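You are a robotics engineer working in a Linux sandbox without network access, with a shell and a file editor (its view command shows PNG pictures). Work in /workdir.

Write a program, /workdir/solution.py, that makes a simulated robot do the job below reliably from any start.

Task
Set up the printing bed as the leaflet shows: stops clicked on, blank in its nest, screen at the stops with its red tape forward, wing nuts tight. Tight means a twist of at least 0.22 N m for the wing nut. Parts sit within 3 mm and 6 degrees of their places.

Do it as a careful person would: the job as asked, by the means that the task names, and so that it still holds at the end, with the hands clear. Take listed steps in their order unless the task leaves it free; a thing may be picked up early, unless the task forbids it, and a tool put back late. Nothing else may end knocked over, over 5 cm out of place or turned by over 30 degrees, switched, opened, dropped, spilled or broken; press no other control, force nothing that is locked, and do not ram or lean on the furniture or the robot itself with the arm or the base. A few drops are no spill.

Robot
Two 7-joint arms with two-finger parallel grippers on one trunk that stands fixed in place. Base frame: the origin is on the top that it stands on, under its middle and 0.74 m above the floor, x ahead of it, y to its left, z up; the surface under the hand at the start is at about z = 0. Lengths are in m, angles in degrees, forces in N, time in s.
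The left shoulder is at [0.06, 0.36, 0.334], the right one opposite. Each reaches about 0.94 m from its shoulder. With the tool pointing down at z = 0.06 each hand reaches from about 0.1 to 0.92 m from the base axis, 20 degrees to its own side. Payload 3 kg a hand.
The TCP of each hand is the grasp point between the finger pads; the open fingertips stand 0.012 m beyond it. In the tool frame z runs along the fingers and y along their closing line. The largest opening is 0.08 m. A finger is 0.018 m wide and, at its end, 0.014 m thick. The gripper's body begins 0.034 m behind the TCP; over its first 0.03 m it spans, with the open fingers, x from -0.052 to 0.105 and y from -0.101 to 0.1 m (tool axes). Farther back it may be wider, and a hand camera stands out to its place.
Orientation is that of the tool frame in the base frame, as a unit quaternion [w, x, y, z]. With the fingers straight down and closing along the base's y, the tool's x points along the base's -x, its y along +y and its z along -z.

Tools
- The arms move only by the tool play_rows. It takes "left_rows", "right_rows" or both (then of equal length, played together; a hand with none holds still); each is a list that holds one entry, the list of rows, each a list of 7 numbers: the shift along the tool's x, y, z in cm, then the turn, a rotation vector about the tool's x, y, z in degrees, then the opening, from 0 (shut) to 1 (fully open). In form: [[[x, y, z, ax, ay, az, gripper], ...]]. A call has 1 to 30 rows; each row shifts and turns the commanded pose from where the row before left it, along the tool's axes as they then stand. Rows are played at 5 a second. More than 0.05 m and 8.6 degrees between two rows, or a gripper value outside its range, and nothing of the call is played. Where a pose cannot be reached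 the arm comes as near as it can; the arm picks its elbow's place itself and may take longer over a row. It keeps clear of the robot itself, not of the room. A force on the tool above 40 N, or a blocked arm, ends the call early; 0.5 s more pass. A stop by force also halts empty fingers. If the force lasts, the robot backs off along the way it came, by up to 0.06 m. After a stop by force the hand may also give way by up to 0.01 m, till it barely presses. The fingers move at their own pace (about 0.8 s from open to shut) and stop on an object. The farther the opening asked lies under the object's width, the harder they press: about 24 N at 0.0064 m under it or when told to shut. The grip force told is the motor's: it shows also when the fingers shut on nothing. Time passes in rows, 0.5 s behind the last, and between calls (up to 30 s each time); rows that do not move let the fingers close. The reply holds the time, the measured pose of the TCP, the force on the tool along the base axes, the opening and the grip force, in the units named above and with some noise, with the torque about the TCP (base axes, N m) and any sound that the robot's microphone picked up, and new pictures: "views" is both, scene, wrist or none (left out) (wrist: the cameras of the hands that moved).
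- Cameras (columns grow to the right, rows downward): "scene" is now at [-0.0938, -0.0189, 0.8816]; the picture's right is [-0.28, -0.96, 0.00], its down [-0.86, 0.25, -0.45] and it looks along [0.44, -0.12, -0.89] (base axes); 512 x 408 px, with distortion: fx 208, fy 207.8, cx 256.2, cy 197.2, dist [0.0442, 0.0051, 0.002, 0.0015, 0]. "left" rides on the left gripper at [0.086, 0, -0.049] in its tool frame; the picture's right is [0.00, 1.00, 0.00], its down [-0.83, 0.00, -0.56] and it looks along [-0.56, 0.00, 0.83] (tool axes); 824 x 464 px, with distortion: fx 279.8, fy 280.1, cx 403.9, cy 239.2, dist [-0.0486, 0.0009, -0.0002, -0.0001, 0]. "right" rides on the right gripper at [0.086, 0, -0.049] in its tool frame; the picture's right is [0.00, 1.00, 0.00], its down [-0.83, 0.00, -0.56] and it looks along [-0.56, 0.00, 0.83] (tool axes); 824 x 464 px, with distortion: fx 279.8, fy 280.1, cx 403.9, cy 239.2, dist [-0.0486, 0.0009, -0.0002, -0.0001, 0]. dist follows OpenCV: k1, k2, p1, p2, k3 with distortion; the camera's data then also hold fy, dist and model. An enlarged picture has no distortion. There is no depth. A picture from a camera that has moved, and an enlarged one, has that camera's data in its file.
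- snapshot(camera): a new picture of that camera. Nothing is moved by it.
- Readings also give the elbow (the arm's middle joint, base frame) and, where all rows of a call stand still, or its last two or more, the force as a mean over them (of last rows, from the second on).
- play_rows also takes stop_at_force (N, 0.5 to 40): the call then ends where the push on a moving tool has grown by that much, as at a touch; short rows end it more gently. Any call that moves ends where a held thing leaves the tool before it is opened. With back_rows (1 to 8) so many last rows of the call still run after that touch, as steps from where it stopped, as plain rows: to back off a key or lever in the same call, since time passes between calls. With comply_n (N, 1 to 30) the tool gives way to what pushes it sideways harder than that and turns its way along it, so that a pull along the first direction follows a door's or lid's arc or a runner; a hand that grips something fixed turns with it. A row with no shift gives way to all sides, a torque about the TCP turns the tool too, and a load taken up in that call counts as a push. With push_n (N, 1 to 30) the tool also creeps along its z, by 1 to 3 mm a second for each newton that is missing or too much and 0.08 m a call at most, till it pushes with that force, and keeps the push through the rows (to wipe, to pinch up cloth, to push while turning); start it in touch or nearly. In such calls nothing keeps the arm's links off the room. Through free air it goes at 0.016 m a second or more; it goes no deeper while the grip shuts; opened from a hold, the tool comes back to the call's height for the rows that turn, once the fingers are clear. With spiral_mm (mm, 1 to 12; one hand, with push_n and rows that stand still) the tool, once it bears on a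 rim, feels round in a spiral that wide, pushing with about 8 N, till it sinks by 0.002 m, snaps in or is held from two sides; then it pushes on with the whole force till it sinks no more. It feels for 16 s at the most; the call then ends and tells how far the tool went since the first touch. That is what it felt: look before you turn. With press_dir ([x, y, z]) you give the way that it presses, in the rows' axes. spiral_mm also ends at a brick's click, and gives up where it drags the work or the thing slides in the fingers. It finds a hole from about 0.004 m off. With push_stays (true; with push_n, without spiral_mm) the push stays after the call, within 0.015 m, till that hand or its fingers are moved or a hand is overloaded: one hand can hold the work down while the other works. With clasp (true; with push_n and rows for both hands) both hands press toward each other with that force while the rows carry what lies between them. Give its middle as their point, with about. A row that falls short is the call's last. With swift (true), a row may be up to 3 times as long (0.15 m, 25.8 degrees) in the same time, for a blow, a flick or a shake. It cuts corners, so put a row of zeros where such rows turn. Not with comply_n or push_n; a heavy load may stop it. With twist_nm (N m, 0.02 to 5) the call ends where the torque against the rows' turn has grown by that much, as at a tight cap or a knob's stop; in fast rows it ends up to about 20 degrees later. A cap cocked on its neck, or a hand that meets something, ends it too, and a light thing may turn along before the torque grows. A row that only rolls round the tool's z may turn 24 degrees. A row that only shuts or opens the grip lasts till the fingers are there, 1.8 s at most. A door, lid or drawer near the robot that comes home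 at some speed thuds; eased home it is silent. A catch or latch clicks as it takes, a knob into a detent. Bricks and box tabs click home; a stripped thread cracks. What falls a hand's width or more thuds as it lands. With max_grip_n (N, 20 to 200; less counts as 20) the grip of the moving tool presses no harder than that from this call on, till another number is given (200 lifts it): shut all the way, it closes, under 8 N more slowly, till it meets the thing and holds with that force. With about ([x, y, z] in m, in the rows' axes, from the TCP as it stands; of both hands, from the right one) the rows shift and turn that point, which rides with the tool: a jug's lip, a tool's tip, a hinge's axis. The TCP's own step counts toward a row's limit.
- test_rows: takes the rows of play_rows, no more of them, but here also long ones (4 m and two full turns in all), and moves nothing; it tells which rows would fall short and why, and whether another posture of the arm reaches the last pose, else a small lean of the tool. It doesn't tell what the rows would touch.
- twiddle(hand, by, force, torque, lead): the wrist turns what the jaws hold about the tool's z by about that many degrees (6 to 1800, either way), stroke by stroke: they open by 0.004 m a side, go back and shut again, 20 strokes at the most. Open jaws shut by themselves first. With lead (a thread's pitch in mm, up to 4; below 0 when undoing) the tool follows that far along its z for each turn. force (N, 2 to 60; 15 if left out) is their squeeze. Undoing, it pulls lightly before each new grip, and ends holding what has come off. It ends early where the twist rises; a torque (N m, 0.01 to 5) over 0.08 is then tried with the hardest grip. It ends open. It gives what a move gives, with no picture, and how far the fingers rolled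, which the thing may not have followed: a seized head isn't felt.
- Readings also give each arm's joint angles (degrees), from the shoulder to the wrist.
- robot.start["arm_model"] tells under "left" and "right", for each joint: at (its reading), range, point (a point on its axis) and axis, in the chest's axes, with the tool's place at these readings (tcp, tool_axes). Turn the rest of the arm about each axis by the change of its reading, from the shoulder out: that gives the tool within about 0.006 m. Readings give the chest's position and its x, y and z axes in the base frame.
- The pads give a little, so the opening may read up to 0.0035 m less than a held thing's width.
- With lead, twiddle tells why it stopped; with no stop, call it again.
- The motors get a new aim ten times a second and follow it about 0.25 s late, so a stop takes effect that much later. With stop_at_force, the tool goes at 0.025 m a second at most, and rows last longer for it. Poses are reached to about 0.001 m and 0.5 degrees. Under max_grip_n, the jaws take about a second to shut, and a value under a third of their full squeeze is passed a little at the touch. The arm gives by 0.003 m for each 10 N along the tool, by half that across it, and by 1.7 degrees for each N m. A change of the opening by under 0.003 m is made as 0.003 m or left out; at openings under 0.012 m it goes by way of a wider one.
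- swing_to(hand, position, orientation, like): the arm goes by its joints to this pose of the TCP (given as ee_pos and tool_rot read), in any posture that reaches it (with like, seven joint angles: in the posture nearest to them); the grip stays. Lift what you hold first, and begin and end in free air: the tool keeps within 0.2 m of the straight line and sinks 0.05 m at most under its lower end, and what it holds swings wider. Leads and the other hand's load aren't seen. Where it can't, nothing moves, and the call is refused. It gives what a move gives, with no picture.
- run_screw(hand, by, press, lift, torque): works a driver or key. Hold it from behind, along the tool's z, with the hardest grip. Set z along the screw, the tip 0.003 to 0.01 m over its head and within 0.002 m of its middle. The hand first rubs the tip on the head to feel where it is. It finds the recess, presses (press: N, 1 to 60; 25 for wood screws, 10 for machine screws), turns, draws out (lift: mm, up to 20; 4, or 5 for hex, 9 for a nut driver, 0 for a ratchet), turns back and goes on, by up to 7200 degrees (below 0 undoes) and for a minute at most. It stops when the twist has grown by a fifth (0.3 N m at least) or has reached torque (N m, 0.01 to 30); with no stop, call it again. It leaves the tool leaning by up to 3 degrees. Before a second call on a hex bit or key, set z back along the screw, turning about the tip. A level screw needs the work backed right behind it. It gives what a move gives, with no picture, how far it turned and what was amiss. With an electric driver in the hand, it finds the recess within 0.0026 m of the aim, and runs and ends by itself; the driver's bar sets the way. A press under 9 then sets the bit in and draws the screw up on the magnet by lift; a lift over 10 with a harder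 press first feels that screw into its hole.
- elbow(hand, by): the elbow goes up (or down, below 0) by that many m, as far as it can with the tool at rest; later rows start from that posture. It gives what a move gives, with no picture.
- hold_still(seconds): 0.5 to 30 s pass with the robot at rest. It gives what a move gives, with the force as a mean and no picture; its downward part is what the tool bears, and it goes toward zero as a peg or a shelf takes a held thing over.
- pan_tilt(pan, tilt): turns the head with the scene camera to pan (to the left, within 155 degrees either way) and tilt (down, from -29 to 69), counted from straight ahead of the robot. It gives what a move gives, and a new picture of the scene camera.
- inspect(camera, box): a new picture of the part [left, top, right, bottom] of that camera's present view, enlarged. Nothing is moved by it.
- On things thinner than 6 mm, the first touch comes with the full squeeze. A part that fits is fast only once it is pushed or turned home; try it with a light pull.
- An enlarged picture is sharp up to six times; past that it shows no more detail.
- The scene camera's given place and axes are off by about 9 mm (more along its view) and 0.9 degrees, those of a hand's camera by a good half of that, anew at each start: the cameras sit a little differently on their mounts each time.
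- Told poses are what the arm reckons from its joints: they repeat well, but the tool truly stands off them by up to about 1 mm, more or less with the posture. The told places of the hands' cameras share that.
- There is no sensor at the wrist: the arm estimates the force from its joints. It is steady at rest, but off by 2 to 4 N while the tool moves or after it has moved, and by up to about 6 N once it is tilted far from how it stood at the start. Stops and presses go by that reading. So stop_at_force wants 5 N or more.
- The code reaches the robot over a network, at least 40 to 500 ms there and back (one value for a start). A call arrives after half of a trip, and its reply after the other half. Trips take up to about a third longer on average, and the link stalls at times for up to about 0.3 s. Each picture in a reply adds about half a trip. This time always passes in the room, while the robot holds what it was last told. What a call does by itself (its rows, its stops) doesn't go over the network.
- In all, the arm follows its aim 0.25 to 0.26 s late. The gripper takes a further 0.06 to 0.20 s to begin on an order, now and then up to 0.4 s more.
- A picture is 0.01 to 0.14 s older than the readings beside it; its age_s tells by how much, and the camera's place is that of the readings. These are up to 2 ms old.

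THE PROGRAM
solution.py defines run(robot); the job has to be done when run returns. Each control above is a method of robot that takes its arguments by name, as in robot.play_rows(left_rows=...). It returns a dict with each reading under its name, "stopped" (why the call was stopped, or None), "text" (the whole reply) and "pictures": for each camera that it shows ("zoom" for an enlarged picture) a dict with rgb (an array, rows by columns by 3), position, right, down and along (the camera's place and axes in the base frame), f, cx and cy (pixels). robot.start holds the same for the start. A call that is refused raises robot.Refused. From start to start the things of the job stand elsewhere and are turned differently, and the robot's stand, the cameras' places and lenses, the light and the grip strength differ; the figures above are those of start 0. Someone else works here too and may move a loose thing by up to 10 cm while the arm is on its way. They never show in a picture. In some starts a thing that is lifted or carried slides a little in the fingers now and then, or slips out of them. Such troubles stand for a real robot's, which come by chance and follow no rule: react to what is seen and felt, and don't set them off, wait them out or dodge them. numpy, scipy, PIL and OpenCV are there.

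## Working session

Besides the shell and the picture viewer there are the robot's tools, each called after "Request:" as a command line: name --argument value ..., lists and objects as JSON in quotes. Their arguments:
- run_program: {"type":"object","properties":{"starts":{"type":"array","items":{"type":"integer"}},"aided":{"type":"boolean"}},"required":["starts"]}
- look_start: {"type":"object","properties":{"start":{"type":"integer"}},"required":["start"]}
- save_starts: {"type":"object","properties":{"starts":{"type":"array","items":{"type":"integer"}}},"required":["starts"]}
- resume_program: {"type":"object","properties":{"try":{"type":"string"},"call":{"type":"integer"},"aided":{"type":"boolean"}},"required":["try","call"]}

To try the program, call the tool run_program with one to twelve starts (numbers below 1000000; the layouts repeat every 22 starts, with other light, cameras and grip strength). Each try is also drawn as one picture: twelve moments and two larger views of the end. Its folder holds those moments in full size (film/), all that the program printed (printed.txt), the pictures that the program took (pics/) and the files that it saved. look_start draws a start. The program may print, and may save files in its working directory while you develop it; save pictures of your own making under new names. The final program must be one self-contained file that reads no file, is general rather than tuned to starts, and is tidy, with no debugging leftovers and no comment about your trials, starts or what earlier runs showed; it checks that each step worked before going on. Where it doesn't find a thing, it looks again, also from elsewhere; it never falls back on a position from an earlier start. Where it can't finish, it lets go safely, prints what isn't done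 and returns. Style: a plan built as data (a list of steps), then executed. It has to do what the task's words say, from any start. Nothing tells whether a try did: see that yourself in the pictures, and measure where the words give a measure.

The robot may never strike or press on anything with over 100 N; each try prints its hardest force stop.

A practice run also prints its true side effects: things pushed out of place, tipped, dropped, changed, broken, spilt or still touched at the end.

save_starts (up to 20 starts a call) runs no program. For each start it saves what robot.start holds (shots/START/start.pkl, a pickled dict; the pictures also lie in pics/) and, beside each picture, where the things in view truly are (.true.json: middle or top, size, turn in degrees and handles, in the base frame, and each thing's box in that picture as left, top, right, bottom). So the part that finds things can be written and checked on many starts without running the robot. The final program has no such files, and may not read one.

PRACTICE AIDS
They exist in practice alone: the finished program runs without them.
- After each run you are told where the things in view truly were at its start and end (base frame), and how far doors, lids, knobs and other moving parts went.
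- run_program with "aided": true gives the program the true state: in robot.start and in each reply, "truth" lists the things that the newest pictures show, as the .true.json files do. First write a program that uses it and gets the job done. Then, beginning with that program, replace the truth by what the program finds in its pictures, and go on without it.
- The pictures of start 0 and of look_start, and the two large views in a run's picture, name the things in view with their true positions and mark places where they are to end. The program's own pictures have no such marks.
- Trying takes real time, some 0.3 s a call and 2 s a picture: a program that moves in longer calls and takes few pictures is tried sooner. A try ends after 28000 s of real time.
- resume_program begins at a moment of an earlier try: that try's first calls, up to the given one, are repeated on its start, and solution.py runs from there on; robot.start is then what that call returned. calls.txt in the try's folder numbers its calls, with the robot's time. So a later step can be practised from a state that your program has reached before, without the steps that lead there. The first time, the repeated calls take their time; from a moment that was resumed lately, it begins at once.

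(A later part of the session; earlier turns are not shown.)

Request:
run_program --starts '[5,15,17,1,3,4,10,11,12,20,9,2]' --aided true

```text
start 5: the program ran to its end; ended at 1089 s after 855 calls; force stops 0; side effects: none; picture: runs/033_start5/film.png
truly, at the start (base frame, m): printing bed middle [0.325, 0.493, 0.037], turned 166.0 degrees; sign blank middle [0.303, 0.774, 0.015], turned -101.0 degrees; printing screen middle [0.444, 0.101, 0.01], turned -106.0 degrees; clamp strap middle [0.42, 0.775, 0.005], turned 80.0 degrees; clamp strap middle [0.52, 0.742, 0.005], turned 53.0 degrees; register stop middle [0.439, 0.663, 0.01], turned -50.0 degrees; register stop middle [0.418, 0.706, 0.01], turned -108.0 degrees; register stop middle [0.339, 0.868, 0.01], turned 111.0 degrees; wing nut middle [0.28, 0.323, 0.008], turned 92.0 degrees; wing nut middle [0.316, 0.212, 0.008], turned 132.0 degrees; reflective tape roll middle [0.62, 0.05, 0.013], turned 180.0 degrees; reflective tape roll middle [0.7, 0.12, 0.013], turned 180.0 degrees; reflective tape roll middle [0.61, -0.07, 0.013], turned 180.0 degrees; printing leaflet middle [0.679, 0.47, 0.133], turned -90.0 degrees; reflective tape roll middle [0.72, 0.0, 0.013], turned 180.0 degrees; reflective tape roll middle [0.71, -0.12, 0.013], turned 180.0 degrees
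truly, at the end (base frame, m): printing bed middle [0.346, 0.506, 0.037], turned 167.0 degrees; printing screen middle [0.349, 0.518, 0.038], turned 167.0 degrees; clamp strap middle [0.39, 0.429, 0.053], turned 167.0 degrees; clamp strap middle [0.274, 0.455, 0.053], turned 167.0 degrees; register stop middle [0.307, 0.604, 0.031], turned -64.0 degrees; register stop middle [0.424, 0.578, 0.031], turned -93.0 degrees; register stop middle [0.451, 0.495, 0.031], turned 68.0 degrees; wing nut middle [0.273, 0.455, 0.068], turned 66.0 degrees; wing nut middle [0.39, 0.429, 0.068], turned -167.0 degrees
first strap: the strap is not where it was
second wing nut: the place cannot be reached from high above
second wing nut: the left hand has lost its hold
second wing nut: the wing nut lies otherwise than it seemed
END real 1673

start 15: the program ran to its end; ended at 565 s after 420 calls; force stops 0; side effects: none; picture: runs/033_start15/film.png
truly, at the start (base frame, m): printing bed middle [0.293, -0.158, 0.037], turned -174.0 degrees; sign blank middle [0.239, 0.046, 0.015], turned -56.0 degrees; printing screen middle [0.447, -0.428, 0.01], turned 67.0 degrees; clamp strap middle [0.496, -0.092, 0.005], turned -56.0 degrees; clamp strap middle [0.541, 0.18, 0.005], turned 92.0 degrees; register stop middle [0.357, 0.018, 0.01], turned 161.0 degrees; register stop middle [0.411, 0.106, 0.01], turned 129.0 degrees; register stop middle [0.434, 0.223, 0.01], turned -165.0 degrees; wing nut middle [0.309, -0.317, 0.008], turned -66.0 degrees; reflective tape roll middle [0.62, -0.55, 0.013], turned -180.0 degrees; printing leaflet middle [0.678, -0.186, 0.133], turned -90.0 degrees; reflective tape roll middle [0.7, -0.48, 0.013], turned -180.0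 degrees; reflective tape roll middle [0.61, -0.67, 0.013], turned -180.0 degrees; reflective tape roll middle [0.72, -0.6, 0.013], turned -180.0 degrees
truly, at the end (base frame, m): printing bed middle [0.293, -0.158, 0.037], turned -174.0 degrees; sign blank middle [0.239, 0.047, 0.015], turned -56.0 degrees; printing screen middle [0.447, -0.428, 0.01], turned 67.0 degrees; clamp strap middle [0.496, -0.092, 0.005], turned -56.0 degrees; clamp strap middle [0.541, 0.18, 0.005], turned 92.0 degrees; register stop middle [0.396, -0.136, 0.031], turned 135.0 degrees; register stop middle [0.344, -0.066, 0.031], turned 74.0 degrees; register stop middle [0.225, -0.078, 0.031], turned 171.0 degrees; wing nut middle [0.309, -0.317, 0.008], turned -66.0 degrees; wing nut middle [0.235, -0.393, 0.008], turned -15.0 degrees
blank: the blank sits badly in the fingers
blank: the blank is not where it was
stopping: no blank is to be seen
not done: blank, screen, first strap, second strap, first wing nut, second wing nut
END real 953

start 17: the program ran to its end; ended at 1152 s after 840 calls; force stops 0; side effects: none; picture: runs/033_start17/film.png
truly, at the start (base frame, m): printing bed middle [0.343, -0.088, 0.037], turned 17.0 degrees; sign blank middle [0.245, 0.184, 0.015], turned -98.0 degrees; printing screen middle [0.417, -0.354, 0.01], turned 14.0 degrees; clamp strap middle [0.127, 0.146, 0.005], turned -34.0 degrees; clamp strap middle [0.47, 0.22, 0.005], turned -54.0 degrees; register stop middle [0.252, 0.081, 0.01], turned 53.0 degrees; register stop middle [0.486, 0.155, 0.01], turned 67.0 degrees; register stop middle [0.407, 0.17, 0.01], turned 152.0 degrees; wing nut middle [0.127, -0.175, 0.008], turned -89.0 degrees; wing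 nut middle [0.255, -0.324, 0.008], turned 142.0 degrees; printing leaflet middle [0.676, -0.066, 0.133], turned -89.0 degrees; reflective tape roll middle [0.62, -0.5, 0.013], turned -180.0 degrees; reflective tape roll middle [0.7, -0.43, 0.013], turned -180.0 degrees
truly, at the end (base frame, m): printing bed middle [0.344, -0.088, 0.037], turned 16.0 degrees; printing screen middle [0.349, -0.099, 0.038], turned 17.0 degrees; clamp strap middle [0.383, -0.007, 0.053], turned 17.0 degrees; clamp strap middle [0.268, -0.041, 0.053], turned 16.0 degrees; register stop middle [0.426, -0.154, 0.031], turned -20.0 degrees; register stop middle [0.247, -0.129, 0.031], turned 27.0 degrees; register stop middle [0.311, -0.188, 0.031], turned 150.0 degrees; wing nut middle [0.383, -0.007, 0.068], turned -140.0 degrees; wing nut middle [0.268, -0.041, 0.068], turned -139.0 degrees
second strap: the strap does not sit right
END real 1740

start 1: the program ran to its end; ended at 1139 s after 796 calls; force stops 0; side effects: none; picture: runs/033_start1/film.png
truly, at the start (base frame, m): printing bed middle [0.355, -0.13, 0.037], turned -90.0 degrees; sign blank middle [0.251, 0.137, 0.015], turned -76.0 degrees; printing screen middle [0.438, -0.44, 0.01], turned -121.0 degrees; clamp strap middle [0.376, 0.178, 0.005], turned 131.0 degrees; clamp strap middle [0.282, 0.255, 0.005], turned -22.0 degrees; register stop middle [0.436, 0.087, 0.01], turned 101.0 degrees; register stop middle [0.381, 0.1, 0.01], turned -50.0 degrees; register stop middle [0.464, 0.184, 0.01], turned -105.0 degrees; wing nut middle [0.263, -0.373, 0.008], turned 89.0 degrees; printing leaflet middle [0.642, -0.017, 0.133], turned -80.0 degrees; reflective tape roll middle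 [0.62, -0.55, 0.013], turned 180.0 degrees; reflective tape roll middle [0.7, -0.48, 0.013], turned 180.0 degrees; reflective tape roll middle [0.61, -0.67, 0.013], turned 180.0 degrees; reflective tape roll middle [0.72, -0.6, 0.013], turned 180.0 degrees
truly, at the end (base frame, m): printing bed middle [0.356, -0.131, 0.037], turned -90.0 degrees; printing screen middle [0.343, -0.131, 0.038], turned -90.0 degrees; clamp strap middle [0.422, -0.071, 0.053], turned -90.0 degrees; clamp strap middle [0.422, -0.191, 0.053], turned -90.0 degrees; register stop middle [0.269, -0.07, 0.031], turned -21.0 degrees; register stop middle [0.344, -0.026, 0.031], turned -111.0 degrees; register stop middle [0.269, -0.19, 0.031], turned -172.0 degrees; wing nut middle [0.422, -0.071, 0.068], turned 114.0 degrees; wing nut middle [0.422, -0.191, 0.068], turned 146.0 degrees
second wing nut: the wing nut lies otherwise than it seemed
END real 1712

start 3: the program ran to its end; ended at 1368 s after 891 calls; force stops 1, the hardest at 40 N; side effects: none; picture: runs/033_start3/film.png
truly, at the start (base frame, m): printing bed middle [0.355, -0.13, 0.037], turned -90.0 degrees; sign blank middle [0.283, 0.164, 0.015], turned -88.0 degrees; printing screen middle [0.44, -0.422, 0.01], turned -177.0 degrees; clamp strap middle [0.132, -0.036, 0.005], turned 149.0 degrees; clamp strap middle [0.506, 0.07, 0.005], turned 84.0 degrees; register stop middle [0.32, 0.07, 0.01], turned 177.0 degrees; register stop middle [0.274, 0.049, 0.01], turned -151.0 degrees; register stop middle [0.442, 0.107, 0.01], turned 165.0 degrees; wing nut middle [0.296, -0.363, 0.008], turned -3.0 degrees; wing nut middle [0.226, -0.49, 0.008], turned 141.0 degrees; printing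 leaflet middle [0.681, -0.096, 0.133], turned -90.0 degrees; reflective tape roll middle [0.62, -0.55, 0.013], turned -180.0 degrees; reflective tape roll middle [0.7, -0.48, 0.013], turned -180.0 degrees; reflective tape roll middle [0.61, -0.67, 0.013], turned -180.0 degrees
truly, at the end (base frame, m): printing bed middle [0.356, -0.13, 0.037], turned -90.0 degrees; printing screen middle [0.344, -0.13, 0.038], turned -90.0 degrees; clamp strap middle [0.422, -0.191, 0.053], turned -90.0 degrees; clamp strap middle [0.422, -0.07, 0.053], turned -90.0 degrees; register stop middle [0.269, -0.07, 0.031], turned 138.0 degrees; register stop middle [0.269, -0.19, 0.031], turned -122.0 degrees; register stop middle [0.344, -0.026, 0.031], turned 107.0 degrees; wing nut middle [0.422, -0.071, 0.068], turned 169.0 degrees; wing nut middle [0.422, -0.191, 0.068], turned 112.0 degrees
first front stop: the stop is not where it was
END real 1936

start 4: the program ran to its end; ended at 1147 s after 884 calls; force stops 1, the hardest at 40 N; side effects: none; picture: runs/033_start4/film.png
truly, at the start (base frame, m): printing bed middle [0.361, -0.112, 0.037], turned 86.0 degrees; sign blank middle [0.268, 0.155, 0.015], turned -105.0 degrees; printing screen middle [0.455, -0.428, 0.01], turned -82.0 degrees; clamp strap middle [0.101, 0.059, 0.005], turned 28.0 degrees; clamp strap middle [0.519, 0.058, 0.005], turned -173.0 degrees; register stop middle [0.343, 0.065, 0.01], turned 165.0 degrees; register stop middle [0.455, 0.108, 0.01], turned 148.0 degrees; register stop middle [0.349, 0.105, 0.01], turned -38.0 degrees; wing nut middle [0.316, -0.339, 0.008], turned 100.0 degrees; printing leaflet middle [0.677, -0.127, 0.133], turned -90.0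 degrees; reflective tape roll middle [0.62, -0.55, 0.013], turned -180.0 degrees; reflective tape roll middle [0.61, -0.67, 0.013], turned -180.0 degrees; reflective tape roll middle [0.7, -0.48, 0.013], turned -180.0 degrees; reflective tape roll middle [0.72, -0.6, 0.013], turned -180.0 degrees
truly, at the end (base frame, m): printing bed middle [0.359, -0.114, 0.037], turned 87.0 degrees; printing screen middle [0.371, -0.114, 0.038], turned 87.0 degrees; clamp strap middle [0.296, -0.05, 0.053], turned 86.0 degrees; clamp strap middle [0.289, -0.17, 0.053], turned 87.0 degrees; register stop middle [0.449, -0.059, 0.031], turned 152.0 degrees; register stop middle [0.365, -0.219, 0.031], turned 85.0 degrees; register stop middle [0.442, -0.178, 0.031], turned -81.0 degrees; wing nut middle [0.296, -0.05, 0.068], turned 134.0 degrees; wing nut middle [0.29, -0.17, 0.068], turned 163.0 degrees
first front stop: the stop is not where it was
END real 1806

start 10: the program ran to its end; ended at 1486 s after 1021 calls; force stops 1, the hardest at 41 N; side effects: none; picture: runs/033_start10/film.png
truly, at the start (base frame, m): printing bed middle [0.382, -0.036, 0.037], turned -171.0 degrees; sign blank middle [0.258, 0.249, 0.015], turned -86.0 degrees; printing screen middle [0.441, -0.338, 0.01], turned -20.0 degrees; clamp strap middle [0.124, 0.213, 0.005], turned -53.0 degrees; clamp strap middle [0.502, 0.236, 0.005], turned -162.0 degrees; register stop middle [0.407, 0.166, 0.01], turned 27.0 degrees; register stop middle [0.446, 0.259, 0.01], turned 71.0 degrees; register stop middle [0.438, 0.355, 0.01], turned 87.0 degrees; wing nut middle [0.098, -0.22, 0.008], turned 18.0 degrees; wing nut middle [0.24, -0.265, 0.008], turned 62.0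 degrees; printing leaflet middle [0.68, -0.032, 0.133], turned -90.0 degrees; reflective tape roll middle [0.7, -0.38, 0.013], turned 180.0 degrees; reflective tape roll middle [0.62, -0.45, 0.013], turned 180.0 degrees; reflective tape roll middle [0.72, -0.5, 0.013], turned 180.0 degrees
truly, at the end (base frame, m): printing bed middle [0.382, -0.034, 0.037], turned -171.0 degrees; printing screen middle [0.381, -0.021, 0.038], turned -171.0 degrees; clamp strap middle [0.333, -0.108, 0.053], turned -172.0 degrees; clamp strap middle [0.452, -0.09, 0.053], turned 8.0 degrees; register stop middle [0.484, -0.006, 0.031], turned -55.0 degrees; register stop middle [0.429, 0.061, 0.031], turned 19.0 degrees; register stop middle [0.31, 0.043, 0.031], turned -120.0 degrees; wing nut middle [0.333, -0.108, 0.068], turned 172.0 degrees; wing nut middle [0.452, -0.09, 0.068], turned -149.0 degrees
first strap: the right hand has lost its hold
first strap: the strap lies otherwise than it seemed
first wing nut: the wing nut lies otherwise than it seemed
first wing nut: the wing nut sits badly in the fingers
first wing nut: the wing nut lies otherwise than it seemed
first wing nut: the left hand has lost its hold
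first wing nut: the left hand has lost its hold
first wing nut: the wing nut is not where it was
second wing nut: the left hand was held up
second wing nut: the left hand was held up
END real 2181

start 11: the program ran to its end; ended at 1105 s after 803 calls; force stops 0; side effects: none; picture: runs/033_start11/film.png
truly, at the start (base frame, m): printing bed middle [0.305, -0.071, 0.037], turned 10.0 degrees; sign blank middle [0.214, 0.226, 0.015], turned -111.0 degrees; printing screen middle [0.432, -0.326, 0.01], turned -108.0 degrees; clamp strap middle [0.223, 0.109, 0.005], turned 24.0 degrees; clamp strap middle [0.269, 0.324, 0.005], turned -88.0 degrees; register stop middle [0.332, 0.096, 0.01], turned 149.0 degrees; register stop middle [0.453, 0.229, 0.01], turned 178.0 degrees; register stop middle [0.39, 0.304, 0.01], turned 170.0 degrees; wing nut middle [0.285, -0.314, 0.008], turned -172.0 degrees; wing nut middle [0.249, -0.369, 0.008], turned 44.0 degrees; reflective tape roll middle [0.62, -0.45, 0.013], turned -180.0 degrees; reflective tape roll middle [0.7, -0.38, 0.013], turned -180.0 degrees; printing leaflet middle [0.665, -0.088, 0.133], turned -93.0 degrees; reflective tape roll middle [0.72, -0.5, 0.013], turned -180.0 degrees; reflective tape roll middle [0.61, -0.57, 0.013], turned -180.0 degrees; reflective tape roll middle [0.71, -0.62, 0.013], turned 180.0 degrees
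truly, at the end (base frame, m): printing bed middle [0.307, -0.069, 0.037], turned 9.0 degrees; printing screen middle [0.31, -0.08, 0.038], turned 8.0 degrees; clamp strap middle [0.239, -0.013, 0.053], turned 9.0 degrees; clamp strap middle [0.356, 0.005, 0.053], turned 8.0 degrees; register stop middle [0.379, -0.145, 0.031], turned 98.0 degrees; register stop middle [0.205, -0.096, 0.031], turned 126.0 degrees; register stop middle [0.261, -0.163, 0.031], turned 147.0 degrees; wing nut middle [0.357, 0.006, 0.068], turned 32.0 degrees; wing nut middle [0.238, -0.012, 0.068], turned -155.0 degrees
screen: the left hand has lost its hold
first wing nut: the left hand has lost its hold
second wing nut: the wing nut lies otherwise than it seemed
END real 1681

start 12: the program ran to its end; ended at 1051 s after 822 calls; force stops 0; side effects: none; picture: runs/033_start12/film.png
truly, at the start (base frame, m): printing bed middle [0.358, -0.115, 0.037], turned -1.0 degrees; sign blank middle [0.259, 0.133, 0.015], turned -94.0 degrees; printing screen middle [0.397, -0.466, 0.01], turned -21.0 degrees; clamp strap middle [0.395, 0.182, 0.005], turned 16.0 degrees; clamp strap middle [0.571, 0.156, 0.005], turned 138.0 degrees; register stop middle [0.452, 0.051, 0.01], turned 178.0 degrees; register stop middle [0.26, 0.039, 0.01], turned -151.0 degrees; register stop middle [0.498, 0.229, 0.01], turned -161.0 degrees; wing nut middle [0.249, -0.397, 0.008], turned -10.0 degrees; printing leaflet middle [0.663, -0.144, 0.133], turned -91.0 degrees; reflective tape roll middle [0.62, -0.55, 0.013], turned -180.0 degrees
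truly, at the end (base frame, m): printing bed middle [0.355, -0.115, 0.037], turned -1.0 degrees; printing screen middle [0.354, -0.126, 0.038], turned -1.0 degrees; clamp strap middle [0.295, -0.048, 0.053], turned -1.0 degrees; clamp strap middle [0.416, -0.05, 0.053], turned 0.0 degrees; register stop middle [0.294, -0.201, 0.031], turned -142.0 degrees; register stop middle [0.414, -0.202, 0.031], turned 148.0 degrees; register stop middle [0.25, -0.126, 0.031], turned 167.0 degrees; wing nut middle [0.295, -0.048, 0.068], turned -151.0 degrees; wing nut middle [0.415, -0.05, 0.068], turned -121.0 degrees
side stop: the stop is not where it was
END real 1657

start 20: the program ran to its end; ended at 931 s after 785 calls; force stops 0; side effects: none; picture: runs/033_start20/film.png
truly, at the start (base frame, m): printing bed middle [0.39, -0.137, 0.037], turned 167.0 degrees; sign blank middle [0.261, 0.079, 0.015], turned -73.0 degrees; printing screen middle [0.494, -0.503, 0.01], turned -90.0 degrees; clamp strap middle [0.419, 0.151, 0.005], turned 19.0 degrees; clamp strap middle [0.562, 0.166, 0.005], turned -129.0 degrees; register stop middle [0.532, 0.025, 0.01], turned -92.0 degrees; register stop middle [0.421, 0.032, 0.01], turned 85.0 degrees; register stop middle [0.376, 0.082, 0.01], turned -165.0 degrees; wing nut middle [0.18, -0.212, 0.008], turned 42.0 degrees; wing nut middle [0.381, -0.464, 0.008], turned 108.0 degrees; reflective tape roll middle [0.62, -0.55, 0.013], turned -180.0 degrees; printing leaflet middle [0.672, -0.164, 0.133], turned -90.0 degrees; reflective tape roll middle [0.61, -0.67, 0.013], turned -180.0 degrees; reflective tape roll middle [0.7, -0.48, 0.013], turned -180.0 degrees; reflective tape roll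 middle [0.72, -0.6, 0.013], turned -180.0 degrees; reflective tape roll middle [0.71, -0.72, 0.013], turned 180.0 degrees
truly, at the end (base frame, m): printing bed middle [0.389, -0.137, 0.037], turned 167.0 degrees; printing screen middle [0.392, -0.126, 0.038], turned 167.0 degrees; clamp strap middle [0.317, -0.189, 0.053], turned 167.0 degrees; clamp strap middle [0.434, -0.215, 0.053], turned 167.0 degrees; register stop middle [0.35, -0.04, 0.031], turned -105.0 degrees; register stop middle [0.467, -0.067, 0.031], turned 11.0 degrees; register stop middle [0.494, -0.149, 0.031], turned 146.0 degrees; wing nut middle [0.316, -0.188, 0.068], turned -175.0 degrees; wing nut middle [0.433, -0.215, 0.068], turned -169.0 degrees
END real 1547

start 9: the program ran to its end; ended at 1333 s after 864 calls; force stops 0; side effects: none; picture: runs/033_start9/film.png
truly, at the start (base frame, m): printing bed middle [0.401, -0.149, 0.037], turned 173.0 degrees; sign blank middle [0.256, 0.142, 0.015], turned -87.0 degrees; printing screen middle [0.387, -0.453, 0.01], turned -77.0 degrees; clamp strap middle [0.417, 0.272, 0.005], turned 14.0 degrees; clamp strap middle [0.494, 0.054, 0.005], turned 113.0 degrees; register stop middle [0.315, 0.085, 0.01], turned -137.0 degrees; register stop middle [0.408, 0.072, 0.01], turned -84.0 degrees; register stop middle [0.424, 0.168, 0.01], turned -173.0 degrees; wing nut middle [0.184, -0.267, 0.008], turned 120.0 degrees; wing nut middle [0.123, -0.252, 0.008], turned -106.0 degrees; printing leaflet middle [0.671, -0.087, 0.133], turned -88.0 degrees; reflective tape roll middle [0.62, -0.55, 0.013], turned 180.0 degrees; reflective tape roll middle [0.61, -0.67, 0.013], turned 180.0 degrees; reflective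 tape roll middle [0.7, -0.48, 0.013], turned 180.0 degrees
truly, at the end (base frame, m): printing bed middle [0.399, -0.147, 0.037], turned 174.0 degrees; printing screen middle [0.4, -0.135, 0.038], turned 173.0 degrees; clamp strap middle [0.332, -0.206, 0.053], turned 174.0 degrees; clamp strap middle [0.451, -0.22, 0.053], turned 174.0 degrees; register stop middle [0.349, -0.054, 0.031], turned -146.0 degrees; register stop middle [0.469, -0.068, 0.031], turned -131.0 degrees; register stop middle [0.505, -0.147, 0.031], turned 121.0 degrees; wing nut middle [0.452, -0.219, 0.068], turned -168.0 degrees; wing nut middle [0.094, -0.254, 0.007], turned 63.0 degrees
 the wing nut where it lies
second wing nut: no hand can take the wing nut where it lies
second wing nut: no hand can take the wing nut where it lies
second wing nut: no hand can take the wing nut where it lies
second wing nut: no hand can take the wing nut where it lies
second wing nut: no hand can take the wing nut where it lies
second wing nut: no hand can take the wing nut where it lies
second wing nut: no hand can take the wing nut where it lies
second wing nut: no hand can take the wing nut where it lies
second wing nut: no hand can take the wing nut where it lies
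second wing nut: no hand can take the wing nut where it lies
second wing nut: no hand can take the wing nut where it lies
second wing nut: no hand can take the wing nut where it lies
second wing nut: no hand can take the wing nut where it lies
second wing nut: no hand can take the wing nut where it lies
second wing nut: no hand can take the wing nut where it lies
second wing nut: no hand can take the wing nut where it lies
second wing nut: no hand can take the wing nut where it lies
second wing nut: no hand can take the wing nut where it lies
second wing nut: no hand can take the wing nut where it lies
second wing nut: no hand can take the wing nut where it lies
second wing nut: no hand can take the wing nut where it lies
second wing nut: no hand can take the wing nut where it lies
second wing nut: no hand can take the wing nut where it lies
second wing nut: no hand can take the wing nut where it lies
second wing nut: no hand can take the wing nut where it lies
second wing nut: no hand can take the wing nut where it lies
second wing nut: no hand can take the wing nut where it lies
second wing nut: no hand can take the wing nut where it lies
second wing nut: no hand can take the wing nut where it lies
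second wing nut: no hand can take the wing nut where it lies
second wing nut: no hand can take the wing nut where it lies
second wing nut: no hand can take the wing nut where it lies
second wing nut: no hand can take the wing nut where it lies
second wing nut: no hand can take the wing nut where it lies
second wing nut: no hand can take the wing nut where it lies
second wing nut: no hand can take the wing nut where it lies
second wing nut: no hand can take the wing nut where it lies
second wing nut: no hand can take the wing nut where it lies
second wing nut: no hand can take the wing nut where it lies
stopping: too many setbacks with the second wing nut
not done: second wing nut
END real 2035

start 2: the program ran to its end; ended at 1992 s after 2054 calls; force stops 0; side effects: none; picture: runs/033_start2/film.png
truly, at the start (base frame, m): printing bed middle [0.334, -0.082, 0.037], turned 10.0 degrees; sign blank middle [0.257, 0.128, 0.015], turned -115.0 degrees; printing screen middle [0.394, -0.406, 0.01], turned 83.0 degrees; clamp strap middle [0.44, 0.137, 0.005], turned 17.0 degrees; clamp strap middle [0.526, 0.092, 0.005], turned -33.0 degrees; register stop middle [0.364, 0.082, 0.01], turned -88.0 degrees; register stop middle [0.373, 0.125, 0.01], turned -72.0 degrees; register stop middle [0.5, 0.262, 0.01], turned 144.0 degrees; wing nut middle [0.258, -0.298, 0.008], turned 109.0 degrees; wing nut middle [0.183, -0.356, 0.008], turned -7.0 degrees; printing leaflet middle [0.679, -0.08, 0.133], turned -90.0 degrees; reflective tape roll middle [0.62, -0.5, 0.013], turned -180.0 degrees; reflective tape roll middle [0.7, -0.43, 0.013], turned -180.0 degrees
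truly, at the end (base frame, m): printing bed middle [0.334, -0.082, 0.037], turned 10.0 degrees; sign blank middle [0.255, 0.131, 0.015], turned -115.0 degrees; printing screen middle [0.394, -0.406, 0.01], turned 83.0 degrees; clamp strap middle [0.44, 0.137, 0.005], turned 17.0 degrees; clamp strap middle [0.526, 0.092, 0.005], turned -33.0 degrees; register stop middle [0.29, -0.178, 0.031], turned -16.0 degrees; register stop middle [0.408, -0.157, 0.031], turned -122.0 degrees; register stop middle [0.233, -0.112, 0.031], turned 33.0 degrees; wing nut middle [0.258, -0.298, 0.008], turned 109.0 degrees; wing nut middle [0.183, -0.356, 0.008], turned -7.0 degrees
blank: the right hand has lost its hold
blank: no hand can take the blank where it lies
blank: no hand can take the blank where it lies
blank: no hand can take the blank where it lies
blank: no hand can take the blank where it lies
blank: no hand can take the blank where it lies
blank: no hand can take the blank where it lies
blank: no hand can take the blank where it lies
blank: no hand can take the blank where it lies
blank: no hand can take the blank where it lies
blank: no hand can take the blank where it lies
blank: no hand can take the blank where it lies
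blank: no hand can take the blank where it lies
blank: no hand can take the blank where it lies
blank: no hand can take the blank where it lies
blank: no hand can take the blank where it lies
blank: no hand can take the blank where it lies
blank: no hand can take the blank where it lies
blank: no hand can take the blank where it lies
blank: no hand can take the blank where it lies
blank: no hand can take the blank where it lies
blank: no hand can take the blank where it lies
blank: no hand can take the blank where it lies
blank: no hand can take the blank where it lies
blank: no hand can take the blank where it lies
blank: no hand can take the blank where it lies
blank: no hand can take the blank where it lies
blank: no hand can take the blank where it lies
blank: no hand can take the blank where it lies
blank: no hand can take the blank where it lies
blank: no hand can take the blank where it lies
blank: no hand can take the blank where it lies
blank: no hand can take the blank where it lies
blank: no hand can take the blank where it lies
blank: no hand can take the blank where it lies
blank: no hand can take the blank where it lies
blank: no hand can take the blank where it lies
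blank: no hand can take the blank where it lies
blank: no hand can take the blank where it lies
blank: no hand can take the blank where it lies
blank: no hand can take the blank where it lies
blank: no hand can take the blank where it lies
blank: no hand can take the blank where it lies
blank: no hand can take the blank where it lies
stopping: too many setbacks with the blank
not done: blank, screen, first strap, second strap, first wing nut, second wing nut
END real 3997
```

```bash
cd /workdir; ls; wc -l src/*.py; cat /tmp/tr.sh; cat /tmp/sub.py
```

```text
__pycache__
build.sh
dbuild.sh
dev
mont.py
pics
runs
shots
solution.py
src
start0
  167 src/10_geometry.py
   53 src/20_parts.py
  162 src/25_kinds.py
   38 src/27_steps.py
  121 src/30_view.py
   53 src/35_fit.py
  199 src/36_find.py
  252 src/40_arm.py
  134 src/50_plan.py
  230 src/60_crew.py
  256 src/70_hands.py
  277 src/80_job.py
   15 src/90_main.py
 1957 total
#!/bin/bash
# usage: tr.sh dir from-pattern nlines
f=/workdir/runs/$1/trace.txt
n=$(grep -n -m1 -- "$2" $f | cut -d: -f1)
sed -n "$n,$((n+$3))p" $f | sed -e 's/np.float64//g' -e "s/\[('ng bed.*\(('ng nut.*\)/\1/" -e "s/, ('[^']*', \[[^]]*\], [-0-9]*, [0-9]*)\]$/&/" | grep -v '>> [a-z ]*: ' | cut -c1-${4:-190}
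def sub(f,a,b):
    f='/workdir/'+f; s=open(f).read(); assert s.count(a)==1,(f,a,s.count(a))
    open(f,'w').write(s.replace(a,b))
def between(f,a,z,b):
    f='/workdir/'+f; s=open(f).read(); assert s.count(a)==1,(f,a,s.count(a)); i=s.index(a); j=s.index(z,i) if z else len(s)
    open(f,'w').write(s[:i]+b+s[j:])
```

```bash
cd /workdir; cat src/10_geometry.py src/20_parts.py src/25_kinds.py src/27_steps.py
```

```text
import contextlib
import functools
import itertools
import operator
from typing import NamedTuple

import cv2
import numpy as np
from scipy import ndimage
from scipy.spatial import ConvexHull
from scipy.spatial.transform import Rotation

MM = 0.001
X, Y, Z = np.eye(3)


# ---------------------------------------------------------------- poses and solids

def shift(x=0.0, y=0.0, z=0.0):
    pose = np.eye(4)
    pose[:3, 3] = x, y, z
    return pose


def turn(axis, degrees):
    pose = np.eye(4)
    pose[:3, :3] = Rotation.from_rotvec(np.radians(degrees) * np.asarray(axis)).as_matrix()
    return pose


def nudge(step):
    """The pose made of a shift (m) and a rotation vector (rad)."""
    pose = shift(*step[:3])
    pose[:3, :3] = Rotation.from_rotvec(step[3:]).as_matrix()
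    return pose


def step_of(pose):
    return np.r_[pose[:3, 3], Rotation.from_matrix(pose[:3, :3]).as_rotvec()]


def inverse(pose):
    return np.linalg.inv(pose)


def moved(pose, points):
    return np.asarray(points, float) @ pose[:3, :3].T + pose[:3, 3]


def flat(x, y, yaw, z=0.0):
    return shift(x, y, z) @ turn(Z, yaw)


def yaw_of(pose):
    return float(np.degrees(np.arctan2(-pose[0, 1], pose[1, 1])))


def apart(a, b):
    """Distance (m) and angle (degrees) between two poses."""
    step = step_of(inverse(a) @ b)
    return np.linalg.norm(step[:3]), np.degrees(np.linalg.norm(step[3:]))


def angle_between(a, b):
    return float(np.degrees(np.arccos(np.clip(np.dot(a, b), -1, 1))))


def tool_at(point, yaw, pitch=0.0):
    """Fingers down; a positive pitch leans the hand so that its camera rises."""
    return flat(point[0], point[1], yaw, point[2]) @ turn(Y, 180 + pitch)


def raised(pose, height):
    return shift(z=height) @ pose


class Solid:
    """A convex body, given by its corners in mm. Of a plain one only the outline shows."""

    def __init__(self, corners, plain=False):
        points = np.asarray(corners, float) * MM
        hull = ConvexHull(points)
        self.corners = points[hull.vertices]
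        self.planes = np.unique(hull.equations.round(7), axis=0)
        edges = []
        for face, (triangle, others) in enumerate(zip(hull.simplices, hull.neighbors)):
            for k, other in enumerate(others):
                first, second = hull.equations[face, :3], hull.equations[other, :3]
                if face < other and first @ second < 0.9999:
                    edges.append([*points[np.delete(triangle, k)], first, second])
        self.edges = np.array(edges)
        self.creases = ((self.edges[:, 2] * self.edges[:, 3]).sum(1) < 0.8) & (not plain)

    def hides(self, points, eye):
        start = points @ self.planes[:, :3].T + self.planes[:, 3] + 0.03 * MM
        rate = (eye - points) @ self.planes[:, :3].T
        cut = -start / np.where(np.abs(rate) < 1e-12, 1e-12, rate)
        enter = np.where(rate <= -1e-12, cut, 0).max(1)
        leave = np.where(rate > -1e-12, cut, 1).min(1)
        return np.maximum(enter, 0) < np.minimum(leave, 1)


def box(x0, x1, y0, y1, z0, z1, plain=False):
    return Solid(list(itertools.product((x0, x1), (y0, y1), (z0, z1))), plain)


def circle(x, y, z, radius, sides=32):
    a = np.arange(sides) * 2 * np.pi / sides
    return np.c_[x + radius * np.cos(a), y + radius * np.sin(a), np.full(sides, z)]


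def post(x, y, radius, z0, z1, chamfer=0.0):
    rings = [(z0, radius), (z1 - chamfer, radius), (z1, radius - chamfer)]
    return Solid(np.vstack([circle(x, y, z, r) for z, r in rings]), plain=chamfer > 0)


def oblong(x0, x1, y0, y1, z):
    return [(x0, y0, z), (x1, y0, z), (x1, y1, z), (x0, y1, z)]


def rim(corners, normal):
    """Edges of a closed line (mm) that is drawn on a face with this normal."""
    points = np.asarray(corners, float) * MM
    normals = np.tile(np.asarray(normal, float), (len(points), 1))
    return np.stack([points, np.roll(points, 1, 0), normals, normals], 1)


class Shape:
    """Convex solids and lines on their faces."""

    def __init__(self, solids, rims=()):
        self.solids, self.rims = list(solids), list(rims)
        self.corners = np.vstack([s.corners for s in solids])
        self.edges = np.concatenate([s.edges for s in solids] + list(rims))
        self.drawn = np.concatenate([s.creases for s in solids] + [np.ones(len(r), bool) for r in rims])

    def joined(self, other, pose):
        """This shape with another one on it."""
        solids = [Solid(moved(pose, s.corners) / MM, not s.creases.any()) for s in other.solids]
        rims = [np.concatenate([moved(pose, r[:, :2]), r[:, 2:] @ pose[:3, :3].T], 1) for r in other.rims]
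        return Shape(self.solids + solids, self.rims + rims)

    def marked(self, line):
        """This shape with nothing drawn but the given line."""
        shape = Shape(self.solids, [line])
        shape.edges, shape.drawn = line, np.ones(len(line), bool)
        return shape

    def hides(self, points, eye):
        return np.any([s.hides(points, eye) for s in self.solids], 0)

    def outline(self, eye, spacing):
        """Points on the edges that show from the eye, and the edges' directions there."""
        start, end, first, second = self.edges.transpose(1, 0, 2)
        front = ((eye - start) * first).sum(1) > 0, ((eye - start) * second).sum(1) > 0
        seen = (front[0] != front[1]) | (front[0] & self.drawn)
        if not seen.any():
            return np.zeros((0, 3)), np.zeros((0, 3))
        start, along = start[seen], (end - start)[seen]
        length = np.linalg.norm(along, axis=1)
        ends = np.cumsum(length)
        marks = np.arange(spacing / 2, ends[-1], spacing)
        edge = np.searchsorted(ends, marks)
        share = 1 - (ends[edge] - marks) / length[edge]
        points = start[edge] + along[edge] * share[:, None]
        free = ~self.hides(points, eye)
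        return points[free], (along / length[:, None])[edge][free]


# ---------------------------------------------------------------- the parts (mm)
# The bed's frame: origin on the bench under the nest's middle, the rail toward +y.

PLATE, PADS, RAIL, PIN_TOP, STUD_TOP = 21.0, 27.8, 47.0, 35.0, 74.0
PINS = [(-104.6, 0.0), (-60.0, -74.6), (60.0, -74.6)]
STUDS = [(-60.0, 78.1), (60.0, 78.1)]
HEEL, BLOCK = 21.0, 12.0
SIDES = (-1, 1)

BED = Shape(
    [box(-138.9, 138.9, -92.4, 115.7, 0, PLATE, plain=True), box(-109.8, 109.8, 66, 110.7, PLATE, RAIL - 0.4)]
    + [box(a * 60.85, a * 63.8, -31.3, 31.3, PLATE, PLATE + 2.45, plain=True) for a in SIDES]
    + [box(a * 20.1, a * 60.85, b * 28.3, b * 31.3, PLATE, PLATE + 2.45, plain=True) for a in SIDES for b in SIDES]
    + [box(a * 79.2, a * 92.8, b * 49.2, b * 62.8, PLATE, PADS - 0.2, plain=True) for a in SIDES for b in SIDES]
    + [post(x, y, 3, PLATE, PIN_TOP - 0.5, chamfer=1) for x, y in PINS]
    + [post(x, y, 3, RAIL, STUD_TOP - 0.8, chamfer=1) for x, y in STUDS]
    + [post(x, y + HEEL, 3, RAIL, RAIL + 10.5, chamfer=1) for x, y in STUDS])

STOP = Shape([post(0, 0, 9, -10, 10)], [rim(circle(0, 0, 10 * a, 3.2), a * Z) for a in SIDES])

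BLANK = Shape([box(-59.9, 59.9, -27.4, 27.4, -2.4, 2.4)])

WOOD = Shape([box(-50, 50, -22, 22, -BLOCK, 0)])
PATCH = Shape([box(-20, 20, -20, 20, 0, 22)])

TAPE = rim(oblong(-25, 25, -64, -48, 10), Z)[::2]
SCREEN = Shape([box(-95, 95, a * 47, a * 65, -10, 10) for a in SIDES]
               + [box(a * 77, a * 95, -47, 47, -10, 10) for a in SIDES]
               + [box(-80, 80, -50, 50, -9.9, -9.2, plain=True)],
               [rim(oblong(-69, 69, -38.5, 38.5, -9.2), Z), TAPE])

HEEL_HOLE = rim(circle(0, HEEL, 5, 3.5), Z)
STRAP = Shape([Solid(np.vstack([circle(9 * a, 27 * b, 5 * c, 3, 16)
                                for a in SIDES for b in SIDES for c in SIDES]), plain=True)],
              [rim(circle(0, 0, 5, 3.5), Z), HEEL_HOLE])

# A wing nut's frame: origin in the middle of its seat, z up the bore, the wings along y.
WING = [(6.5, 2.1), (17.6, 8.4), (17.6, 17.8), (16.8, 19.7), (14.8, 20.6), (10.9, 20.6), (6.8, 11.6)]
NUT = Shape([post(0, 0, 7.5, 0, 12)]
            + [Solid([(1.9 * b, a * y, z) for y, z in WING for b in SIDES]) for a in SIDES],
            [rim(circle(0, 0, 12, 3.4), Z), rim(circle(0, 0, 0, 3.4), -Z)])


def hand_shape(opening):
    """Fingers, body, side box and camera in the tool frame, for an opening in m."""
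    gap = opening / MM / 2
    fingers = [box(-9, 9, a * gap, a * (gap + 14), -9, 12) for a in SIDES]
    knuckles = [box(-10, 10, a * (gap + 8), a * (gap + 25), -34, -9) for a in SIDES]
    return Shape(fingers + knuckles + [
        box(-20, 20, -101, 101, -60, -34), box(-28, 28, -104, 104, -110, -60),
        box(-52, -25, -22, 22, -85, -46), box(80, 106, -16, 16, -85, -50), box(25, 113, -16, 16, -105, -63)])


# ---------------------------------------------------------------- how the parts lie, look and are held

def at(x, y, z):
    return shift(x * MM, y * MM, z * MM)


class Grasp(NamedTuple):
    """The tool's pose over a resting part, the width held, the opening on the way there, the pitch to set it down at.

    Its use is to "fit" the part to the bed, to "right" it, to "tip" it onto its side or to "shunt" it elsewhere.
    Before the jaws shut the hand sinks on by `dip`, so that the fingertips touch the support.
    """
    tool: np.ndarray
    width: float
    gape: float
    use: str
    pitch: float
    cost: float
    dip: float


def pinches(x, y, tips, yaws, pitches, width, spare, use, flip=0, cost=0.0, back=0):
    """Grasps whose lowest finger corner stands `tips` mm high, over the point x, y or `back` mm short of it.

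    With `tips` at 0 they feel for the support. The hand's pitch changes by `flip` before the part is set down.
    """
    grasps, (tips, dip) = [], (tips, 0) if tips else (1.5, 2.5)
    for yaw, pitch in itertools.product(yaws, pitches):
        sine, cosine = np.sin(np.radians(pitch)), np.cos(np.radians(pitch))
        ahead = (12 * sine - 9 * np.sign(pitch) * cosine) * min(1.0, abs(pitch) / 45) + back * np.sign(pitch)
        centre = np.array([ahead, 0, tips + 12 * cosine + 9 * abs(sine)]) * MM
        tool = at(x, y, 0) @ turn(Z, yaw) @ tool_at(centre, 0, pitch)
        grasps.append(Grasp(tool, width * MM, (width + spare) * MM, use, pitch + flip,
                            cost + abs(pitch) / 30, dip * MM))
    return grasps


def resting(shape, pose):
    """The pose, shifted so that the shape stands on the level with its middle over the origin."""
    corners = moved(pose, shape.corners)
    low, high = corners.min(0), corners.max(0)
    return shift(*-(low + high)[:2] / 2, -low[2]) @ pose


class Lie(NamedTuple):
    """A way to rest: the part's pose on its support, the turn after which it looks the same, its grasps."""
    pose: np.ndarray
    period: float
    grasps: list


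class Kind(NamedTuple):
    """`patch` is where its colour shows from above: half length, half width and height in mm."""
    name: str
    number: int
    shape: Shape
    colour: str
    patch: tuple
    lies: list
    mark: Shape = None


ROUND = range(0, 360, 30)

BEDS = Kind("bed", 1, BED, "plate", (139, 104, 21), [Lie(np.eye(4), 360, [])])

STANDING_STOP_SHUNTS = (pinches(0, 0, 3, ROUND, (0, -29, 45), 18, 20, "shunt")
                        + pinches(0, 0, 2, ROUND, [52], 18, 20, "shunt", cost=3, back=4))
LYING_STOP_SHUNTS = (pinches(0, 0, 2, (0, 90, 180, 270), (0, -29, 45), 19, 20, "shunt")
                     + pinches(0, 0, 2, ROUND, (-29, 52), 26, 20, "shunt", cost=5, back=2))

STOPS = Kind("stop", 3, STOP, "orange", (9, 9, 12), [
    Lie(at(0, 0, 10), 0, pinches(0, 0, 7.5, ROUND, [0], 18, 20, "fit")
        + pinches(0, 0, 6, ROUND, (-20, 22), 18, 20, "fit", cost=0.5) + STANDING_STOP_SHUNTS),
    Lie(at(0, 0, 8.3) @ turn(Y, 90), 180,
        pinches(0, 0, 1.5, (0, 180), [45], 18, 20, "right", flip=-73)
        + pinches(0, 0, 1.5, (0, 180), [-28], 18, 20, "right", flip=73) + LYING_STOP_SHUNTS)])

# A stop looks the same from both ends, but clicks only one way up. These lies are known, never seen.
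STOP_ON_HEAD = Lie(at(0, 0, 10) @ turn(Y, 180), 0,
                   pinches(0, 0, 2, ROUND, [45], 18, 20, "tip", flip=-73)
                   + pinches(0, 0, 2, ROUND, [-28], 18, 20, "tip", flip=73) + STANDING_STOP_SHUNTS)
STOP_ON_SIDE = Lie(at(0, 0, 8.3) @ turn(Y, 90), 360,
                   pinches(0, 0, 1.5, [0], [45], 18, 20, "right", flip=-73)
                   + pinches(0, 0, 1.5, [180], [-28], 18, 20, "right", flip=73) + LYING_STOP_SHUNTS)

BLANKS = Kind("blank", 1, BLANK, "white", (60, 27.5, 5), [
    Lie(at(0, 0, 2.5), 180, pinches(0, 0, 1, (0, 180), [0], 55, 22, "fit")
        + pinches(0, 0, 0.5, (0, 180), (-15, 20), 55, 22, "fit", cost=2)
        + pinches(0, 0, 0.5, (0, 180), (0, -15, 20, 40), 55, 22, "shunt"))])

SCREENS = Kind("screen", 1, SCREEN, "blue", (69, 38.5, 1), [
    Lie(at(0, 0, 10), 180, pinches(0, -56, 3.5, (0, 180), (0, -15, 15, 30), 18, 22, "fit")
        + pinches(0, 56, 3.5, (0, 180), (0, 25), 18, 22, "shunt"))], SCREEN.marked(TAPE))

STRAPS = Kind("strap", 2, STRAP, "black", (12, 30, 8), [
    Lie(at(0, 0, 5), 180, pinches(0, 0, 2, (90, 270), (0, -15, 15, 30), 24, 22, "fit")
        + pinches(0, 0, 1.5, (90, 270), (0, -29, 45), 24, 22, "shunt")
        + pinches(0, 0, 2, (0, 180), (0, -29, 45), 60, 18, "shunt")),
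    Lie(at(0, 0, 12) @ turn(Y, 90), 180,
        pinches(0, 0, 4, (0, 180), [40], 60, 18, "right", flip=-68)
        + pinches(0, 0, 4, (0, 180), [-25], 60, 18, "right", flip=68)
        + pinches(0, 0, 8, (90, 270), (0, -29, 45), 10, 20, "shunt")
        + pinches(0, 0, 4, (0, 180), [0], 60, 18, "shunt"))], STRAP.marked(HEEL_HOLE))

NUT_SHUNTS = (pinches(2.5, 0, 0, (0, 180), (0, -15, 15, -29, 30, 45), 36, 20, "shunt")
              + pinches(-2, 0, 0, (90, 270), (0, -29, 20, 45), 20, 22, "shunt", cost=2)
              + pinches(0, 0, 0, ROUND, (-29, 52), 36, 20, "shunt", cost=5)
              + pinches(0, 0, 0, ROUND, [52], 36, 20, "shunt", cost=6, back=4))
LYING_NUT_GRASPS = (pinches(2.5, 0, 0, [0], [45], 36, 20, "right", flip=-72)
                    + pinches(2.5, 0, 0, [0], [38], 36, 20, "right", flip=-65)
                    + pinches(2.5, 0, 0, [180], [-27], 36, 20, "right", flip=70, cost=0.5) + NUT_SHUNTS)

NUTS = Kind("wing nut", 2, NUT, "metal", (12, 12, 9), [
    Lie(np.eye(4), 180, pinches(0, 0, 3.5, (90, 270), [0], 15, 22, "fit")
        + pinches(0, 0, 2, (90, 270), (0, -29, 20, 45), 15, 22, "shunt")
        + pinches(0, 0, 4, (0, 180), (0, -29, 45), 36, 20, "shunt", cost=4)),
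    *(Lie(resting(NUT, turn(Y, 90) @ turn(Z, roll)), 360, LYING_NUT_GRASPS) for roll in (0, -16, 16)),
    Lie(resting(NUT, turn(Y, 122)), 360,
        pinches(3.5, 0, 0, [0], (10, 25, 45), 36, 20, "right", flip=-38)
        + pinches(3.5, 0, 0, [180], (-25, -10, 5), 36, 20, "right", flip=38) + NUT_SHUNTS),
    Lie(resting(NUT, turn(Y, 180)), 180,
        pinches(0, 0, 0, (0, 180), [45], 36, 20, "right", flip=-73)
        + pinches(0, 0, 0, (0, 180), [-28], 36, 20, "right", flip=73) + NUT_SHUNTS)])

PARTS = (SCREENS, BLANKS, STRAPS, STOPS, NUTS)


class Thing:
    """A part that rests somewhere; `frame` stands under it, and is level unless the part leans on something."""

    def __init__(self, kind, lie, frame, quality=0.0):
        self.kind, self.lie, self.frame, self.quality = kind, lie, frame, quality
        self.pose = frame @ lie.pose
        self.corners = moved(self.pose, kind.shape.corners)
        self.base = flat(*frame[:2, 3], yaw_of(frame), self.corners[:, 2].min())

    def grasps(self):
        """Its lie's grasps; where it leans, also the same ones with a hand that does not lean along."""
        grasps = list(self.lie.grasps)
        if angle_between(self.frame[:3, 2], Z) > 4:
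            upright = np.eye(4)
            upright[:3, :3] = self.frame[:3, :3].T @ self.base[:3, :3]
            for grasp in self.lie.grasps:
                pivot = shift(*moved(grasp.tool, 6 * MM * Z))
                tool = pivot @ upright @ inverse(pivot) @ grasp.tool
                use = "shunt" if grasp.use == "fit" else grasp.use
                grasps.append(grasp._replace(tool=tool, use=use, cost=grasp.cost + 1))
        return grasps

    def snatches(self):
        """For a tight corner: pinches from every side and off its middle, with the jaws barely wider than it."""
        grasps = []
        for yaw, aside in itertools.product(range(0, 360, 15), (0, -6, 6)):
            corners = moved(inverse(self.base @ turn(Z, yaw)), self.corners) / MM
            low, high = corners.min(0), corners.max(0)
            x, y, _ = moved(turn(Z, yaw), (low + high) / 2 + aside * X)
            if (high - low)[1] < 70:
                grasps += pinches(x, y, 0, [yaw], (0, -25, 35), (high - low)[1], 8, "shunt", cost=abs(aside) / 3)
        return [grasp._replace(tool=inverse(self.frame) @ self.base @ grasp.tool) for grasp in grasps]


# ---------------------------------------------------------------- the plan

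class Step(NamedTuple):
    """A part and its seat on the bed.

    `way_in` leads from where the part is lined up down into the seat, in mm from the seat.
    It counts as in when it has come within `slack` mm; the jaws then open to `release` mm.
    `turns` are the turns about its axis that leave it as good, and `finish` is what ends the step.
    """
    name: str
    kind: Kind
    seat: np.ndarray
    way_in: list
    slack: float
    release: float
    turns: tuple = (0,)
    finish: str = "confirm"


ONTO_PIN = [(0, 0, 18), (0, 0, 15.5), (0, 0, 2.5)]
INTO_NEST = [(0, 0, 8), (0, 0, 4), (0, 0, -0.5)]
UP_TO_STOPS = [(1.5, -2, 24), (1.5, -2, 16), (1.5, 0.7, 15.5), (1.5, 0.7, 8), (0.8, 0.2, 1), (0, 0, -1)]
OVER_STUD = [(0, 0, 32), (0, 0, 28), (0, 0, -0.5)]
ONTO_THREAD = [(0, 0, 22), (0, 0, 18), (0, 0, 7)]

PLAN = [
    Step("side stop", STOPS, at(*PINS[0], PLATE + 10), ONTO_PIN, 8, 34, ROUND, "click"),
    Step("first front stop", STOPS, at(*PINS[1], PLATE + 10), ONTO_PIN, 8, 34, ROUND, "click"),
    Step("second front stop", STOPS, at(*PINS[2], PLATE + 10), ONTO_PIN, 8, 34, ROUND, "click"),
    Step("blank", BLANKS, at(0, 0, PLATE + 2.5), INTO_NEST, 1.7, 68, (0, 180)),
    Step("screen", SCREENS, at(0, 0, PADS + 10), UP_TO_STOPS, 2.5, 34),
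    Step("first strap", STRAPS, at(*STUDS[0], RAIL + 5.5), OVER_STUD, 4, 40),
    Step("second strap", STRAPS, at(*STUDS[1], RAIL + 5.5), OVER_STUD, 4, 40),
    Step("first wing nut", NUTS, at(*STUDS[0], RAIL + 10.7), ONTO_THREAD, 10.5, 48, ROUND, "screw_down"),
    Step("second wing nut", NUTS, at(*STUDS[1], RAIL + 10.7), ONTO_THREAD, 10.5, 48, ROUND, "screw_down"),
]
```

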